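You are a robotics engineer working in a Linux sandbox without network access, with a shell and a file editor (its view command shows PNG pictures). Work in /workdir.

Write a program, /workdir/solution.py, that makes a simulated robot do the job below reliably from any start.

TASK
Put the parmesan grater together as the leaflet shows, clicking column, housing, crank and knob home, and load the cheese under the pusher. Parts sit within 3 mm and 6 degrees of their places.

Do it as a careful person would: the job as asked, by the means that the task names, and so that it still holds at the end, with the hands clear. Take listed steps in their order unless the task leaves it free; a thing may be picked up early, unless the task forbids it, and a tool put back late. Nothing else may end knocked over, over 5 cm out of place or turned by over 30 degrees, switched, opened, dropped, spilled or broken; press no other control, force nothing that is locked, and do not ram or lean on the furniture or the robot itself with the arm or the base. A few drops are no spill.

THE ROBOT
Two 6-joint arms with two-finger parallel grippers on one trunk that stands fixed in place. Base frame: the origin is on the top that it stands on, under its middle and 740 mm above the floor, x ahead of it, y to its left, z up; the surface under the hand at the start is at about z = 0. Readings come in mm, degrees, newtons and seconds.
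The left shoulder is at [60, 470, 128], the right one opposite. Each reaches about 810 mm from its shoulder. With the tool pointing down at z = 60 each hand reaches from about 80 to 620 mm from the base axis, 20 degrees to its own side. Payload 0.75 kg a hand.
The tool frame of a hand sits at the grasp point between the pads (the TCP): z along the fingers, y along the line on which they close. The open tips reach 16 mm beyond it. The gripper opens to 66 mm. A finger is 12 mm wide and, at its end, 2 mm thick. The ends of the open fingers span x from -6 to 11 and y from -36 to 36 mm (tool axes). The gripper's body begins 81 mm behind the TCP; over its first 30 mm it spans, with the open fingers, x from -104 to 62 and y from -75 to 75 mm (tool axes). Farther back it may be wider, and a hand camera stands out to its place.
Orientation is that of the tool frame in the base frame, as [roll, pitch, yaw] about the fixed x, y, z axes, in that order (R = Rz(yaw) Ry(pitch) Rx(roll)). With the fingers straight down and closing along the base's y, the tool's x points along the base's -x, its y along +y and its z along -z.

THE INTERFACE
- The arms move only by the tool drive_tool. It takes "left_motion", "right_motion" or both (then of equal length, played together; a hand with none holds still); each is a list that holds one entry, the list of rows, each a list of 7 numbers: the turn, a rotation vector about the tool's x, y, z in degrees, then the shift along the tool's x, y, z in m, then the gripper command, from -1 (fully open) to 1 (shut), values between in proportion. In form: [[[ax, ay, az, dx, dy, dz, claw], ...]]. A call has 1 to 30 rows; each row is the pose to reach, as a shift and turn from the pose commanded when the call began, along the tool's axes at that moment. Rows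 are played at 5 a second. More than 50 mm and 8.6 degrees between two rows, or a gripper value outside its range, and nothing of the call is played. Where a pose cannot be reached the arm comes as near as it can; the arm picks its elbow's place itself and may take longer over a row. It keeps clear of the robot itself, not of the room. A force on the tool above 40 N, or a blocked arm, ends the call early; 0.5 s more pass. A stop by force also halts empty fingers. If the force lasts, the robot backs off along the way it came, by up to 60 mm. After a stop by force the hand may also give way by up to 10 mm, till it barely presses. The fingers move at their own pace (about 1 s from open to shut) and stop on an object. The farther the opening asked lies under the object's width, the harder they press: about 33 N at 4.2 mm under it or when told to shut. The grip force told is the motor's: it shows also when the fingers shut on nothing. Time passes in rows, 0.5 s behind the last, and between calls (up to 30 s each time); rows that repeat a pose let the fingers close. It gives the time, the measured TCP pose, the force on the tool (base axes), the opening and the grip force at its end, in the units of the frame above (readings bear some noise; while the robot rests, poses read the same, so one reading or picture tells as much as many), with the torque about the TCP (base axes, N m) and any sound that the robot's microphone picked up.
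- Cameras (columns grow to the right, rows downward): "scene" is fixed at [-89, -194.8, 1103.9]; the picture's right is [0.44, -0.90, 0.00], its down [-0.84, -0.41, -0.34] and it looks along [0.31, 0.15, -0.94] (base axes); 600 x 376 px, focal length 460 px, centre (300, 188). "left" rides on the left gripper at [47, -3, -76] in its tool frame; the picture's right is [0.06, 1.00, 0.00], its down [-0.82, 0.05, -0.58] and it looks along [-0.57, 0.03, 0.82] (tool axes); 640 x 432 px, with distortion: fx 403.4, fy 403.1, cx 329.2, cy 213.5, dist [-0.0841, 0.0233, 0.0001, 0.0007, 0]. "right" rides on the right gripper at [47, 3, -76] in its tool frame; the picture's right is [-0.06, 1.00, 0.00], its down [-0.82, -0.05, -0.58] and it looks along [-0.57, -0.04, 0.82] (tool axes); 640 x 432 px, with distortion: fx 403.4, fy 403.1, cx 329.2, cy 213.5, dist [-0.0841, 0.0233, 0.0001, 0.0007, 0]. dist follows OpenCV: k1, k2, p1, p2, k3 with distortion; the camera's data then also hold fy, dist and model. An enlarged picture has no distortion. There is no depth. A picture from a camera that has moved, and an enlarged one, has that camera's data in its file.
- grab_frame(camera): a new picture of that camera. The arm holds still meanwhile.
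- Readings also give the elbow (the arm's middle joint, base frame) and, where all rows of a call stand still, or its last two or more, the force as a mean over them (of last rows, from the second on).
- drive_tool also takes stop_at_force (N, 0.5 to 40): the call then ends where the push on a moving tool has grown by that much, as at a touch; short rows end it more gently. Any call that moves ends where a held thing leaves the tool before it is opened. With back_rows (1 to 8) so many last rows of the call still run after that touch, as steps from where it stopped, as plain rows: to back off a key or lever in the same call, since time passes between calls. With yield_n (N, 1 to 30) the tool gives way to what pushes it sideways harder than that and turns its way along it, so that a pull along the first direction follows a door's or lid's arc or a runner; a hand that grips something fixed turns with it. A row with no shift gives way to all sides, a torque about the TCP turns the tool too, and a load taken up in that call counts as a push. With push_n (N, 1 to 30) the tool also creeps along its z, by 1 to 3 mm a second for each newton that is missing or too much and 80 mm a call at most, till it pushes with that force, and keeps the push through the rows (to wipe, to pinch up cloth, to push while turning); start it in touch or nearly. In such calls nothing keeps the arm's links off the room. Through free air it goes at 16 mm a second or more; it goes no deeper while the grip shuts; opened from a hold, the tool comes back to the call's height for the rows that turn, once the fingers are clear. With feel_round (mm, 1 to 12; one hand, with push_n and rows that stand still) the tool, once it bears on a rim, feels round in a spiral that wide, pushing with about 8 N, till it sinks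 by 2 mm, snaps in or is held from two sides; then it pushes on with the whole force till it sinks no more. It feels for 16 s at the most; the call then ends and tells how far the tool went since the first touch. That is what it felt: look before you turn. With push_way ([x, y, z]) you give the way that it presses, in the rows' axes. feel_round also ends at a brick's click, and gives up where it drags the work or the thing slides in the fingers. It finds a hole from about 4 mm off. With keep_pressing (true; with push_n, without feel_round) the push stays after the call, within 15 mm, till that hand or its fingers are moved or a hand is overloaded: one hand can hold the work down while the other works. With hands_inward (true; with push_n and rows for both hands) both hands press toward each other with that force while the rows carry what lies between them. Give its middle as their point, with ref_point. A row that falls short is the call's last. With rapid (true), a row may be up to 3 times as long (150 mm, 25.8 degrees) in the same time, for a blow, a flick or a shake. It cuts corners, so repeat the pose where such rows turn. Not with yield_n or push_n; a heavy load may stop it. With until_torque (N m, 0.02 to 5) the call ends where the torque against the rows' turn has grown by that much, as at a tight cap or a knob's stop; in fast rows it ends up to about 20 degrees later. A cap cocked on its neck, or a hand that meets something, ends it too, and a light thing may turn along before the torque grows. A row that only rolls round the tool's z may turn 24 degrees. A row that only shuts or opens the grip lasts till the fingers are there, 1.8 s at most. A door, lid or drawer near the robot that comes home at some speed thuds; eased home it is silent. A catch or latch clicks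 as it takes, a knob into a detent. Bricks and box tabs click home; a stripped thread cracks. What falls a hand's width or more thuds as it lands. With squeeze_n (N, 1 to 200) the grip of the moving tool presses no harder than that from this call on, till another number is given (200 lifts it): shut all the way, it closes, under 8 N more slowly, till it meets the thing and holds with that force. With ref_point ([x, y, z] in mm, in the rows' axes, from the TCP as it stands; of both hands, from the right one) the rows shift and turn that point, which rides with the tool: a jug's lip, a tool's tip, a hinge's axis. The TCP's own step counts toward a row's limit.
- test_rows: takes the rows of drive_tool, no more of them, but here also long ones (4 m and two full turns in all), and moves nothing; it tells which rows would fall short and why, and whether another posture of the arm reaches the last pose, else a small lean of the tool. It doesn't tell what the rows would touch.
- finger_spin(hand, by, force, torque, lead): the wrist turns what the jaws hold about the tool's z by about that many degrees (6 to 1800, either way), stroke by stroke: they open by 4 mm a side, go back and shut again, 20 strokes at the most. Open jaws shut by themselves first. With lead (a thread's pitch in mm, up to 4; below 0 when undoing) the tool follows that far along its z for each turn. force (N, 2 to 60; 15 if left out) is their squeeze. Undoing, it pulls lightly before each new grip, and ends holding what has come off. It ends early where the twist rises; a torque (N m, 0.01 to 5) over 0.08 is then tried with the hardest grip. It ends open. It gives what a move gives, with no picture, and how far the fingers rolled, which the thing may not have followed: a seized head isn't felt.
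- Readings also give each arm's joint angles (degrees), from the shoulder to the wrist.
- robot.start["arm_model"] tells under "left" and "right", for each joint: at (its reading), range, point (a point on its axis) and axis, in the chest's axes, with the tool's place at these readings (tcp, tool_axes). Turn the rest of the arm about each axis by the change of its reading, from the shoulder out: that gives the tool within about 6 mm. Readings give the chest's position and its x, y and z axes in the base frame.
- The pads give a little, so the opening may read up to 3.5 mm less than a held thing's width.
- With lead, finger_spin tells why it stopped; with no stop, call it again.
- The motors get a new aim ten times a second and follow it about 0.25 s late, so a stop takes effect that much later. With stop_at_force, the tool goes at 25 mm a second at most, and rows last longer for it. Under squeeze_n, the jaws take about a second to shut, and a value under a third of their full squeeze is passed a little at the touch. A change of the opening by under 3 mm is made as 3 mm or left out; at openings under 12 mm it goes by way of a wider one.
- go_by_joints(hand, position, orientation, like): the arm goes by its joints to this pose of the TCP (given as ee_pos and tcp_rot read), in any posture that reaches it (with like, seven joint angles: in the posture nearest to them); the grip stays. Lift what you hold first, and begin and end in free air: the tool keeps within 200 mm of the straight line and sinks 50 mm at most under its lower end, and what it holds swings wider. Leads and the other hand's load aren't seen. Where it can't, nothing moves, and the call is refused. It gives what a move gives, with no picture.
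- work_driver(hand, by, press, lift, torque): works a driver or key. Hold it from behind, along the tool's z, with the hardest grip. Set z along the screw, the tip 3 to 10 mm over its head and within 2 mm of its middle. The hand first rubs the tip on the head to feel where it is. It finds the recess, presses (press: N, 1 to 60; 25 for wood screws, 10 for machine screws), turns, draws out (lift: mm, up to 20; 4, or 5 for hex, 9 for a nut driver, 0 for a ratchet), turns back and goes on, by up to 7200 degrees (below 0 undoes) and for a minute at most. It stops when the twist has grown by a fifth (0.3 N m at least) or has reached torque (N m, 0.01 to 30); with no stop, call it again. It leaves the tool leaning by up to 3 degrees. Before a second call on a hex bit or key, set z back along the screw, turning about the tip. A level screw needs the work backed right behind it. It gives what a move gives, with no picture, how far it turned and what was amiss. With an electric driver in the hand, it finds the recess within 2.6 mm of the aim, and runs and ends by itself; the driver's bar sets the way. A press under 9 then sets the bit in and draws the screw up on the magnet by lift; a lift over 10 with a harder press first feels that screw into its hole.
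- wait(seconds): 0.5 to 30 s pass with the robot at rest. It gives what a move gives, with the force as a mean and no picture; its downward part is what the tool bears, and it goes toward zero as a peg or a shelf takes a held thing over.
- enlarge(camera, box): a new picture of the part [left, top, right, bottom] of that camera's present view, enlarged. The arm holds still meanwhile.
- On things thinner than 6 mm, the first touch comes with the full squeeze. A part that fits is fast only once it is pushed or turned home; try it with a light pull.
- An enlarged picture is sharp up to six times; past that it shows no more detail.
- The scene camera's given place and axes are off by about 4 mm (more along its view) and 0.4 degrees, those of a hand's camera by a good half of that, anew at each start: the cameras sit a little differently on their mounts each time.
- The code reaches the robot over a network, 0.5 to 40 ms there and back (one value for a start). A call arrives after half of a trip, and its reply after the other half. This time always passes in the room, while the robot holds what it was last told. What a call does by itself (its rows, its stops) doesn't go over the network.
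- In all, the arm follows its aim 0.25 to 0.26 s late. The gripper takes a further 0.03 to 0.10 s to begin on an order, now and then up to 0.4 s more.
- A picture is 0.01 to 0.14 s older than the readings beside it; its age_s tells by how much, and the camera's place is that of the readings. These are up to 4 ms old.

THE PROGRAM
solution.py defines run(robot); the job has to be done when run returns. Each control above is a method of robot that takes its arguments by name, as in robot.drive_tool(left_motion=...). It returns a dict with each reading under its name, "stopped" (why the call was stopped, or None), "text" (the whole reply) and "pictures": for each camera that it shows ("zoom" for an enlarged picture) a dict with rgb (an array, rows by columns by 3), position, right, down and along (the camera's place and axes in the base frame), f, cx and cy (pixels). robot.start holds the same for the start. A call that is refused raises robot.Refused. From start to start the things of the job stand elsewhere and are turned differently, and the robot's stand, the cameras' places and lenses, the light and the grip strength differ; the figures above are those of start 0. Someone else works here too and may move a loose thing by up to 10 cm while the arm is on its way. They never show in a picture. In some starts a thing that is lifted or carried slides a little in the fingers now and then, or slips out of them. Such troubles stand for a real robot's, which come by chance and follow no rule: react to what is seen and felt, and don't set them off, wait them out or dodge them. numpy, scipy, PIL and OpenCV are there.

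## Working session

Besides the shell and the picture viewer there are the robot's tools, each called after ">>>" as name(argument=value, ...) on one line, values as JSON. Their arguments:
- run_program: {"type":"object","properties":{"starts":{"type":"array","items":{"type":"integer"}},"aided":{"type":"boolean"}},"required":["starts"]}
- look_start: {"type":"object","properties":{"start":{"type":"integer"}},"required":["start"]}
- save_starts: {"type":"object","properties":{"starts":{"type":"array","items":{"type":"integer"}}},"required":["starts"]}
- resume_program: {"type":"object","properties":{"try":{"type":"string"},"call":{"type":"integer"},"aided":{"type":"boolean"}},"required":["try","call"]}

Start 0 reads:
time: 0.0
left_ee_pos: [334.0, 115.7, 259.0]
left_tcp_rot: [178.9, -0.8, 179.8]
left_ft_force: [0.0, 0.5, -0.1]
left_torque: [-0.02, 0.01, 0.01]
left_opening: 66.0
left_gripper_force: 0.1
left_joint angles: [52.3, 20.5, 0.0, 55.9, 0.0, 104.9, 52.0]
left_elbow: [159.2, 342.9, 388.0]
right_ee_pos: [326.2, -133.9, 259.6]
right_tcp_rot: [-179.1, -0.8, -179.6]
right_ft_force: [0.6, -0.9, 0.0]
right_torque: [-0.03, -0.01, 0.01]
right_opening: 66.0
right_gripper_force: 0.1
right_joint angles: [51.6, 15.8, 0.0, 63.0, 0.0, 102.5, 51.2]
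right_elbow: [145.8, -361.1, 401.0]
chest position: [0.0, -0.1, 127.9]
chest axes: [[1.0, 0.0, 0.0], [0.0, 1.0, 0.0], [0.0, 0.0, 1.0]]
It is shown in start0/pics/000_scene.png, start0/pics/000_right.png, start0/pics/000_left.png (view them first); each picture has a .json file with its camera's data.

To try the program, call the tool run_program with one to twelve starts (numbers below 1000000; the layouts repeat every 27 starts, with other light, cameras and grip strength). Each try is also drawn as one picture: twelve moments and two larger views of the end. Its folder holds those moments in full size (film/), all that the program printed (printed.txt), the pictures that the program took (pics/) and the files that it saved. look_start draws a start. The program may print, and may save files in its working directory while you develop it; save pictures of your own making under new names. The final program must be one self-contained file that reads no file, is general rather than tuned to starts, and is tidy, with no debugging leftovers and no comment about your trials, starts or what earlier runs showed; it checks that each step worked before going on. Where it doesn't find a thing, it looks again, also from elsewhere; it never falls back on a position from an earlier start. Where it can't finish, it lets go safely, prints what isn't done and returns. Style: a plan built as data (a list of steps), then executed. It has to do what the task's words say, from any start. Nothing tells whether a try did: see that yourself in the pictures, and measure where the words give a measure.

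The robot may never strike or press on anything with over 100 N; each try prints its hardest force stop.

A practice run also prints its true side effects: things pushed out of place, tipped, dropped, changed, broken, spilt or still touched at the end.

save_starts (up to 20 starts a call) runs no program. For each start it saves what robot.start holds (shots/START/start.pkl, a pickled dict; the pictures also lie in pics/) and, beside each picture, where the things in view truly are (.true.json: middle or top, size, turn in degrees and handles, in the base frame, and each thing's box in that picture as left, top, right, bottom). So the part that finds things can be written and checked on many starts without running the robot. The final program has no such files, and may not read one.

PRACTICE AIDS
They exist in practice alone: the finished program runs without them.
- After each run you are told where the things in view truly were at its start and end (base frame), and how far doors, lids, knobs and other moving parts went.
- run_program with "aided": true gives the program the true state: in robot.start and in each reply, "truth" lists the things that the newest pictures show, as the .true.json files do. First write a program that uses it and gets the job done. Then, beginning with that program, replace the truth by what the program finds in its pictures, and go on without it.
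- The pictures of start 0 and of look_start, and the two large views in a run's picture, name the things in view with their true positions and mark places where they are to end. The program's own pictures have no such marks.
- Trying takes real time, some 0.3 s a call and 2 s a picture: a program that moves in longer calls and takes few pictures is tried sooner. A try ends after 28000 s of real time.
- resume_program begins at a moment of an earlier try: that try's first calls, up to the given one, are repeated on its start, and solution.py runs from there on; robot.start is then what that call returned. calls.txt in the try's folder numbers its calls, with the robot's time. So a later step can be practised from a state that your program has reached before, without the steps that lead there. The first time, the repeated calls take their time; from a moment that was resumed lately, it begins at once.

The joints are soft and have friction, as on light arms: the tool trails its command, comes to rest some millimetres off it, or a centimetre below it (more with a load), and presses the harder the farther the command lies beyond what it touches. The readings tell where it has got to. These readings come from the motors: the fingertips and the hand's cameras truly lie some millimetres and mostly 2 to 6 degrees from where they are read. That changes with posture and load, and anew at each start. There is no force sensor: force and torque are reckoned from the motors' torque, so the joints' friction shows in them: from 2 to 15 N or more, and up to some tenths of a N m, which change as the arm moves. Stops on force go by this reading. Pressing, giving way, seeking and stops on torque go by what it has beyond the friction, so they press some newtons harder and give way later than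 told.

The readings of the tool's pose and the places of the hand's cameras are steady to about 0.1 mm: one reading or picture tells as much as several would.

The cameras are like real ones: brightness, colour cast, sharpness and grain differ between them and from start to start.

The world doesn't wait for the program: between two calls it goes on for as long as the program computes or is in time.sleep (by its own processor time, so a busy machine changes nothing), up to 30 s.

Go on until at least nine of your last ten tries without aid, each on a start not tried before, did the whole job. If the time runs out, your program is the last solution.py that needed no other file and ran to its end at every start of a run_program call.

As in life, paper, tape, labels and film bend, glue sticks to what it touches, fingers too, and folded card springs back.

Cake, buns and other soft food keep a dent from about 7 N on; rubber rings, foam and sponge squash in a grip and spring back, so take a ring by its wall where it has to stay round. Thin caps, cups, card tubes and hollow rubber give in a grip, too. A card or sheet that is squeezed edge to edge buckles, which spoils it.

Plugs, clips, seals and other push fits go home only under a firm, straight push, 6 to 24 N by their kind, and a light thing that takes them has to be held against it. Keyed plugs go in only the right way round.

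```bash
cd /workdir && ls -laR . | head -50 && cat start0/pics/*.json && nproc && free -g && python3 -c "import sys, numpy, scipy, cv2; print(sys.version, numpy.__version__, scipy.__version__, cv2.__version__)"
```

```text
.:
total 16
drwxr-xr-x  4 agent agent 4096 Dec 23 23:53 .
drwxr-xr-x 22 root  root  4096 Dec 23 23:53 ..
drwxr-xr-x  2 agent agent 4096 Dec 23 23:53 pics
drwxr-xr-x  3 agent agent 4096 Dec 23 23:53 start0

./pics:
total 8
drwxr-xr-x 2 agent agent 4096 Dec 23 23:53 .
drwxr-xr-x 4 agent agent 4096 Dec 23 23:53 ..

./start0:
total 12
drwxr-xr-x 3 agent agent 4096 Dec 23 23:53 .
drwxr-xr-x 4 agent agent 4096 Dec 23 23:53 ..
drwxr-xr-x 2 agent agent 4096 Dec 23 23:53 pics

./start0/pics:
total 1096
drwxr-xr-x 2 agent agent   4096 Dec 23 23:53 .
drwxr-xr-x 3 agent agent   4096 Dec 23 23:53 ..
-rw-r--r-- 1 agent agent    272 Jan  1  1970 000_left.json
-rw-r--r-- 1 agent agent 338699 Jan  1  1970 000_left.png
-rw-r--r-- 1 agent agent    275 Jan  1  1970 000_right.json
-rw-r--r-- 1 agent agent 371303 Jan  1  1970 000_right.png
-rw-r--r-- 1 agent agent    197 Jan  1  1970 000_scene.json
-rw-r--r-- 1 agent agent 388631 Jan  1  1970 000_scene.png
{"position": [287.8, 110.9, 335.8], "right": [-0.0562, 0.9982, 0.0195], "down": [0.824, 0.0353, 0.5654], "along": [0.5638, 0.0478, -0.8245], "f": 403.4, "cx": 329.2, "cy": 213.5, "fy": 403.1, "dist": [-0.0841, 0.0233, 0.0001, 0.0007, 0], "model": "radial", "age_s": 0.096}{"position": [280.1, -130.3, 335.5], "right": [0.0531, 0.9984, -0.0169], "down": [0.8236, -0.0343, 0.5661], "along": [0.5647, -0.044, -0.8242], "f": 403.4, "cx": 329.2, "cy": 213.5, "fy": 403.1, "dist": [-0.0841, 0.0233, 0.0001, 0.0007, 0], "model": "radial", "age_s": 0.094}{"position": [-89.0, -194.8, 1103.9], "right": [0.4408, -0.8976, 0.0], "down": [-0.8428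, -0.4139, -0.3441], "along": [0.3089, 0.1517, -0.9389], "f": 460.4, "cx": 300.0, "cy": 188.0, "age_s": 0.063}2
               total        used        free      shared  buff/cache   available
Mem:               3           0           3           0           0           3
Swap:              0           0           0
3.13.15 (main, Aug  5 2026, 12:25:43) [GCC 15.3.0] 2.3.5 1.16.1 4.12.0
```

View /workdir/start0/pics/000_scene.png

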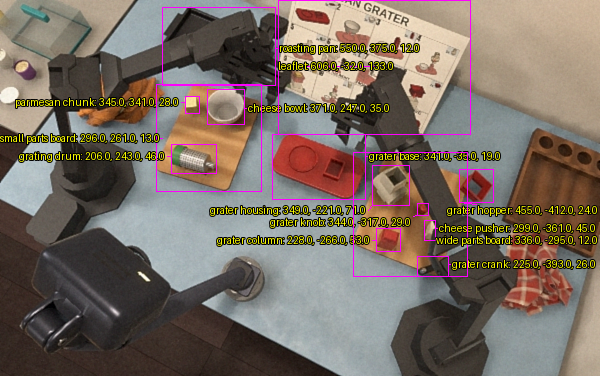

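View /workdir/start0/pics/000_right.png

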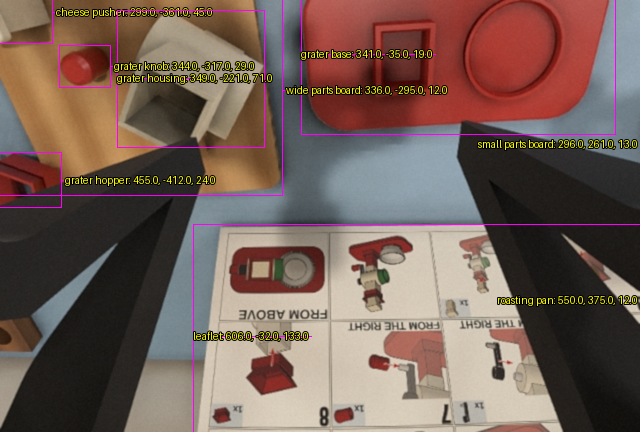

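View /workdir/start0/pics/000_left.png

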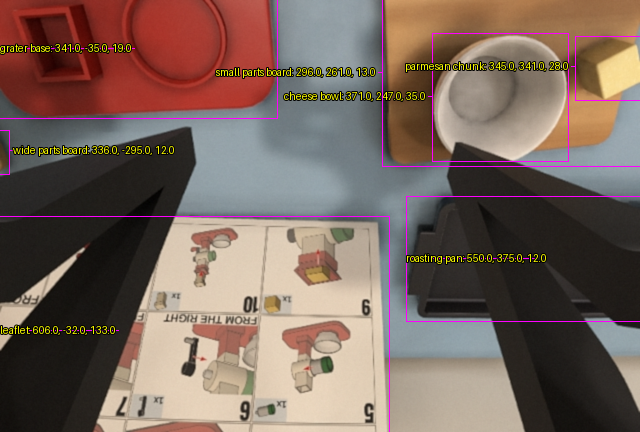

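>>> save_starts(starts=[0,1,2,3,4,5,6,7,8,9,10,11,12,13,14,15,16,17,18,19])

```text
shots/0: start.pkl, pics/000_scene.true.json, pics/000_right.true.json, pics/000_left.true.json
shots/1: start.pkl, pics/000_scene.true.json, pics/000_right.true.json, pics/000_left.true.json
shots/2: start.pkl, pics/000_scene.true.json, pics/000_right.true.json, pics/000_left.true.json
shots/3: start.pkl, pics/000_scene.true.json, pics/000_right.true.json, pics/000_left.true.json
shots/4: start.pkl, pics/000_scene.true.json, pics/000_right.true.json, pics/000_left.true.json
shots/5: start.pkl, pics/000_scene.true.json, pics/000_right.true.json, pics/000_left.true.json
shots/6: start.pkl, pics/000_scene.true.json, pics/000_right.true.json, pics/000_left.true.json
shots/7: start.pkl, pics/000_scene.true.json, pics/000_right.true.json, pics/000_left.true.json
shots/8: start.pkl, pics/000_scene.true.json, pics/000_right.true.json, pics/000_left.true.json
shots/9: start.pkl, pics/000_scene.true.json, pics/000_right.true.json, pics/000_left.true.json
shots/10: start.pkl, pics/000_scene.true.json, pics/000_right.true.json, pics/000_left.true.json
shots/11: start.pkl, pics/000_scene.true.json, pics/000_right.true.json, pics/000_left.true.json
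shots/12: start.pkl, pics/000_scene.true.json, pics/000_right.true.json, pics/000_left.true.json
shots/13: start.pkl, pics/000_scene.true.json, pics/000_right.true.json, pics/000_left.true.json
shots/14: start.pkl, pics/000_scene.true.json, pics/000_right.true.json, pics/000_left.true.json
shots/15: start.pkl, pics/000_scene.true.json, pics/000_right.true.json, pics/000_left.true.json
shots/16: start.pkl, pics/000_scene.true.json, pics/000_right.true.json, pics/000_left.true.json
shots/17: start.pkl, pics/000_scene.true.json, pics/000_right.true.json, pics/000_left.true.json
shots/18: start.pkl, pics/000_scene.true.json, pics/000_right.true.json, pics/000_left.true.json
shots/19: start.pkl, pics/000_scene.true.json, pics/000_right.true.json, pics/000_left.true.json
```

```bash
cd /workdir && ls shots shots/0 shots/0/pics; cat shots/0/pics/*scene.true.json; python3 -c "
import pickle
d=pickle.load(open('shots/0/start.pkl','rb'))
for k,v in d.items():
    if k=='pictures':
        for c,p in v.items(): print(c,{a:(b if a!='rgb' else b.shape) for a,b in p.items()})
    else: print(k,repr(v))
"; pip list 2>/dev/null; which gcc g++ cc
```

```text
shots:
0
1
10
11
12
13
14
15
16
17
18
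19
2
3
4
5
6
7
8
9

shots/0:
pics
start.pkl

shots/0/pics:
000_left.json
000_left.png
000_left.true.json
000_right.json
000_right.png
000_right.true.json
000_scene.json
000_scene.png
000_scene.true.json
{"time_s": 0.0, "things": [{"name": "grater base", "centre": [341.0, -35.0, 19.0], "size": [230.0, 120.0, 38.0], "yaw": -86.0, "tilt": 0, "foot_top_z": [0.0, 38.0], "box": [272, 134, 365, 199]}, {"name": "cheese bowl", "centre": [371.0, 247.0, 35.0], "size": [96.0, 96.0, 47.0], "yaw": -81.0, "tilt": 0, "foot_top_z": [12.0, 59.0], "box": [207, 89, 244, 124]}, {"name": "grating drum", "centre": [206.0, 243.0, 46.0], "size": [52.0, 52.0, 104.0], "yaw": -64.0, "tilt": 90, "foot_top_z": [20.0, 72.0], "box": [171, 144, 216, 173]}, {"name": "grater hopper", "centre": [455.0, -412.0, 24.0], "size": [60.0, 60.0, 32.0], "yaw": 76.0, "tilt": 15, "foot_top_z": [-2.0, 50.0], "box": [459, 169, 493, 202]}, {"name": "parmesan chunk", "centre": [345.0, 341.0, 28.0], "size": [31.0, 31.0, 31.0], "yaw": -147.0, "tilt": 0, "foot_top_z": [12.0, 43.0], "box": [185, 96, 199, 113]}, {"name": "cheese pusher", "centre": [299.0, -361.0, 45.0], "size": [42.0, 42.0, 66.0], "yaw": -85.0, "tilt": 0, "foot_top_z": [12.0, 78.0], "box": [424, 220, 435, 240]}, {"name": "grater column", "centre": [228.0, -266.0, 53.0], "size": [30.0, 38.0, 82.0], "yaw": -172.0, "tilt": 0, "foot_top_z": [12.0, 94.0], "box": [376, 228, 400, 251]}, {"name": "grater housing", "centre": [349.0, -221.0, 71.0], "size": [68.0, 56.0, 118.0], "yaw": 58.0, "tilt": 0, "foot_top_z": [12.0, 130.0], "box": [372, 165, 409, 205]}, {"name": "grater crank", "centre": [225.0, -393.0, 26.0], "size": [84.0, 26.0, 27.0], "yaw": 135.0, "tilt": 0, "foot_top_z": [12.0, 39.0], "box": [417, 256, 448, 276]}, {"name": "grater knob", "centre": [344.0, -317.0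, 29.0], "size": [25.0, 25.0, 33.0], "yaw": 9.0, "tilt": 0, "foot_top_z": [12.0, 45.0], "box": [417, 203, 428, 215]}, {"name": "small parts board", "centre": [296.0, 261.0, 13.0], "size": [200.0, 270.0, 25.0], "yaw": -81.0, "tilt": 0, "foot_top_z": [0.0, 25.0], "box": [156, 84, 261, 191]}, {"name": "wide parts board", "centre": [336.0, -295.0, 12.0], "size": [220.0, 270.0, 23.0], "yaw": -86.0, "tilt": 0, "foot_top_z": [0.0, 23.0], "box": [353, 152, 467, 276]}, {"name": "leaflet", "centre": [606.0, -32.0, 133.0], "size": [420.0, 193.0, 265.0], "yaw": -90.0, "tilt": 0, "foot_top_z": [0.0, 265.0], "box": [278, 0, 470, 134]}, {"name": "roasting pan", "centre": [550.0, 375.0, 12.0], "size": [316.0, 142.0, 24.0], "yaw": -90.0, "tilt": 0, "foot_top_z": [0.0, 24.0], "box": [162, 7, 275, 85]}]}stopped None
text 'time: 0.0\nleft_ee_pos: [334.0, 115.7, 259.0]\nleft_tcp_rot: [178.9, -0.8, 179.8]\nleft_ft_force: [0.0, 0.5, -0.1]\nleft_torque: [-0.02, 0.01, 0.01]\nleft_opening: 66.0\nleft_gripper_force: 0.1\nleft_joint angles: [52.3, 20.5, 0.0, 55.9, 0.0, 104.9, 52.0]\nleft_elbow: [159.2, 342.9, 388.0]\nright_ee_pos: [326.2, -133.9, 259.6]\nright_tcp_rot: [-179.1, -0.8, -179.6]\nright_ft_force: [0.6, -0.9, 0.0]\nright_torque: [-0.03, -0.01, 0.01]\nright_opening: 66.0\nright_gripper_force: 0.1\nright_joint angles: [51.6, 15.8, 0.0, 63.0, 0.0, 102.5, 51.2]\nright_elbow: [145.8, -361.1, 401.0]\nchest position: [0.0, -0.1, 127.9]\nchest axes: [[1.0, 0.0, 0.0], [0.0, 1.0, 0.0], [0.0, 0.0, 1.0]]'
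time 0.0
left_ee_pos [334.0, 115.7, 259.0]
left_tcp_rot [178.9, -0.8, 179.8]
left_ft_force [0.0, 0.5, -0.1]
left_torque [-0.02, 0.01, 0.01]
left_opening 66.0
left_gripper_force 0.1
left_joint angles [52.3, 20.5, 0.0, 55.9, 0.0, 104.9, 52.0]
left_elbow [159.2, 342.9, 388.0]
right_ee_pos [326.2, -133.9, 259.6]
right_tcp_rot [-179.1, -0.8, -179.6]
right_ft_force [0.6, -0.9, 0.0]
right_torque [-0.03, -0.01, 0.01]
right_opening 66.0
right_gripper_force 0.1
right_joint angles [51.6, 15.8, 0.0, 63.0, 0.0, 102.5, 51.2]
right_elbow [145.8, -361.1, 401.0]
chest position [0.0, -0.1, 127.9]
chest axes [[1.0, 0.0, 0.0], [0.0, 1.0, 0.0], [0.0, 0.0, 1.0]]
scene {'position': array([ -89. , -194.8, 1103.9]), 'right': array([ 0.4408, -0.8976,  0.    ]), 'down': array([-0.8428, -0.4139, -0.3441]), 'along': array([ 0.3089,  0.1517, -0.9389]), 'f': 460.4, 'cx': 300.0, 'cy': 188.0, 'age_s': 0.063, 'rgb': (376, 600, 3)}
right {'position': array([ 280.1, -130.3,  335.5]), 'right': array([ 0.0531,  0.9984, -0.0169]), 'down': array([ 0.8236, -0.0343,  0.5661]), 'along': array([ 0.5647, -0.044 , -0.8242]), 'f': 403.4, 'cx': 329.2, 'cy': 213.5, 'fy': 403.1, 'dist': array([-0.0841,  0.0233,  0.0001,  0.0007,  0.    ]), 'model': 'radial', 'age_s': 0.094, 'rgb': (432, 640, 3)}
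left {'position': array([287.8, 110.9, 335.8]), 'right': array([-0.0562,  0.9982,  0.0195]), 'down': array([0.824 , 0.0353, 0.5654]), 'along': array([ 0.5638,  0.0478, -0.8245]), 'f': 403.4, 'cx': 329.2, 'cy': 213.5, 'fy': 403.1, 'dist': array([-0.0841,  0.0233,  0.0001,  0.0007,  0.    ]), 'model': 'radial', 'age_s': 0.096, 'rgb': (432, 640, 3)}
arm_model {'left': {'at': [52.28, 20.54, 0.0, 55.87, 0.01, 104.94, 52.02], 'range': [[-175.0, 175.0], [-104.0, 70.0], [0.0, 0.0], [2.0, 178.0], [-175.0, 175.0], [-105.0, 126.0], [-175.0, 175.0]], 'point': [[60.0, 470.0, -48.0], [60.0, 470.0, 0.0], [60.0, 470.0, 0.0], [158.5, 342.6, 260.1], [277.5, 188.9, 307.1], [336.9, 112.0, 330.6], [335.4, 113.9, 225.9]], 'axis': [[0.0, 0.0, -1.0], [0.791, 0.6119, 0.0], [0.0, 0.0, 0.0], [0.791, 0.6119, 0.0], [-0.5947, 0.7688, -0.235], [0.791, 0.6118, -0.0002], [0.0146, -0.0186, 0.9997]], 'slides': [False, False, False, False, False, False, False], 'tcp': [334.1, 115.7, 130.9], 'tool_axes': [[-0.9999, 0.0036, 0.0138], [0.0038, 0.9998, 0.0185], [-0.0138, 0.0186, -0.9997]]}, 'right': {'at': [51.61, 15.76, 0.0, 62.95, 0.04, 102.51, 51.22], 'range': [[-175.0, 175.0], [-104.0, 70.0], [0.0, 0.0], [2.0, 178.0], [-175.0, 175.0], [-105.0, 126.0], [-175.0, 175.0]], 'point': [[60.0, -470.0, -48.0], [60.0, -470.0, 0.0], [60.0, -470.0, 0.0], [146.2, -361.2, 272.6], [268.0, -207.5, 311.7], [328.9, -130.6, 331.3], [327.4, -132.3, 226.6]], 'axis': [[0.0, 0.0, 1.0], [-0.7838, 0.621, 0.0], [0.0, 0.0, 0.0], [-0.7838, 0.621, 0.0], [0.6089, 0.7687, 0.1957], [-0.7839, 0.6208, 0.0008], [-0.0138, -0.0162, -0.9998]], 'slides': [False, False, False, False, False, False, False], 'tcp': [326.2, -133.8, 131.6], 'tool_axes': [[-0.9999, -0.0062, 0.0131], [-0.0064, 0.9999, -0.0161], [-0.013, -0.0162, -0.9998]]}}which: no gcc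 in (/usr/local/sbin:/usr/local/bin:/usr/sbin:/usr/bin:/sbin:/bin)
which: no g++ in (/usr/local/sbin:/usr/local/bin:/usr/sbin:/usr/bin:/sbin:/bin)
which: no cc in (/usr/local/sbin:/usr/local/bin:/usr/sbin:/usr/bin:/sbin:/bin)
```

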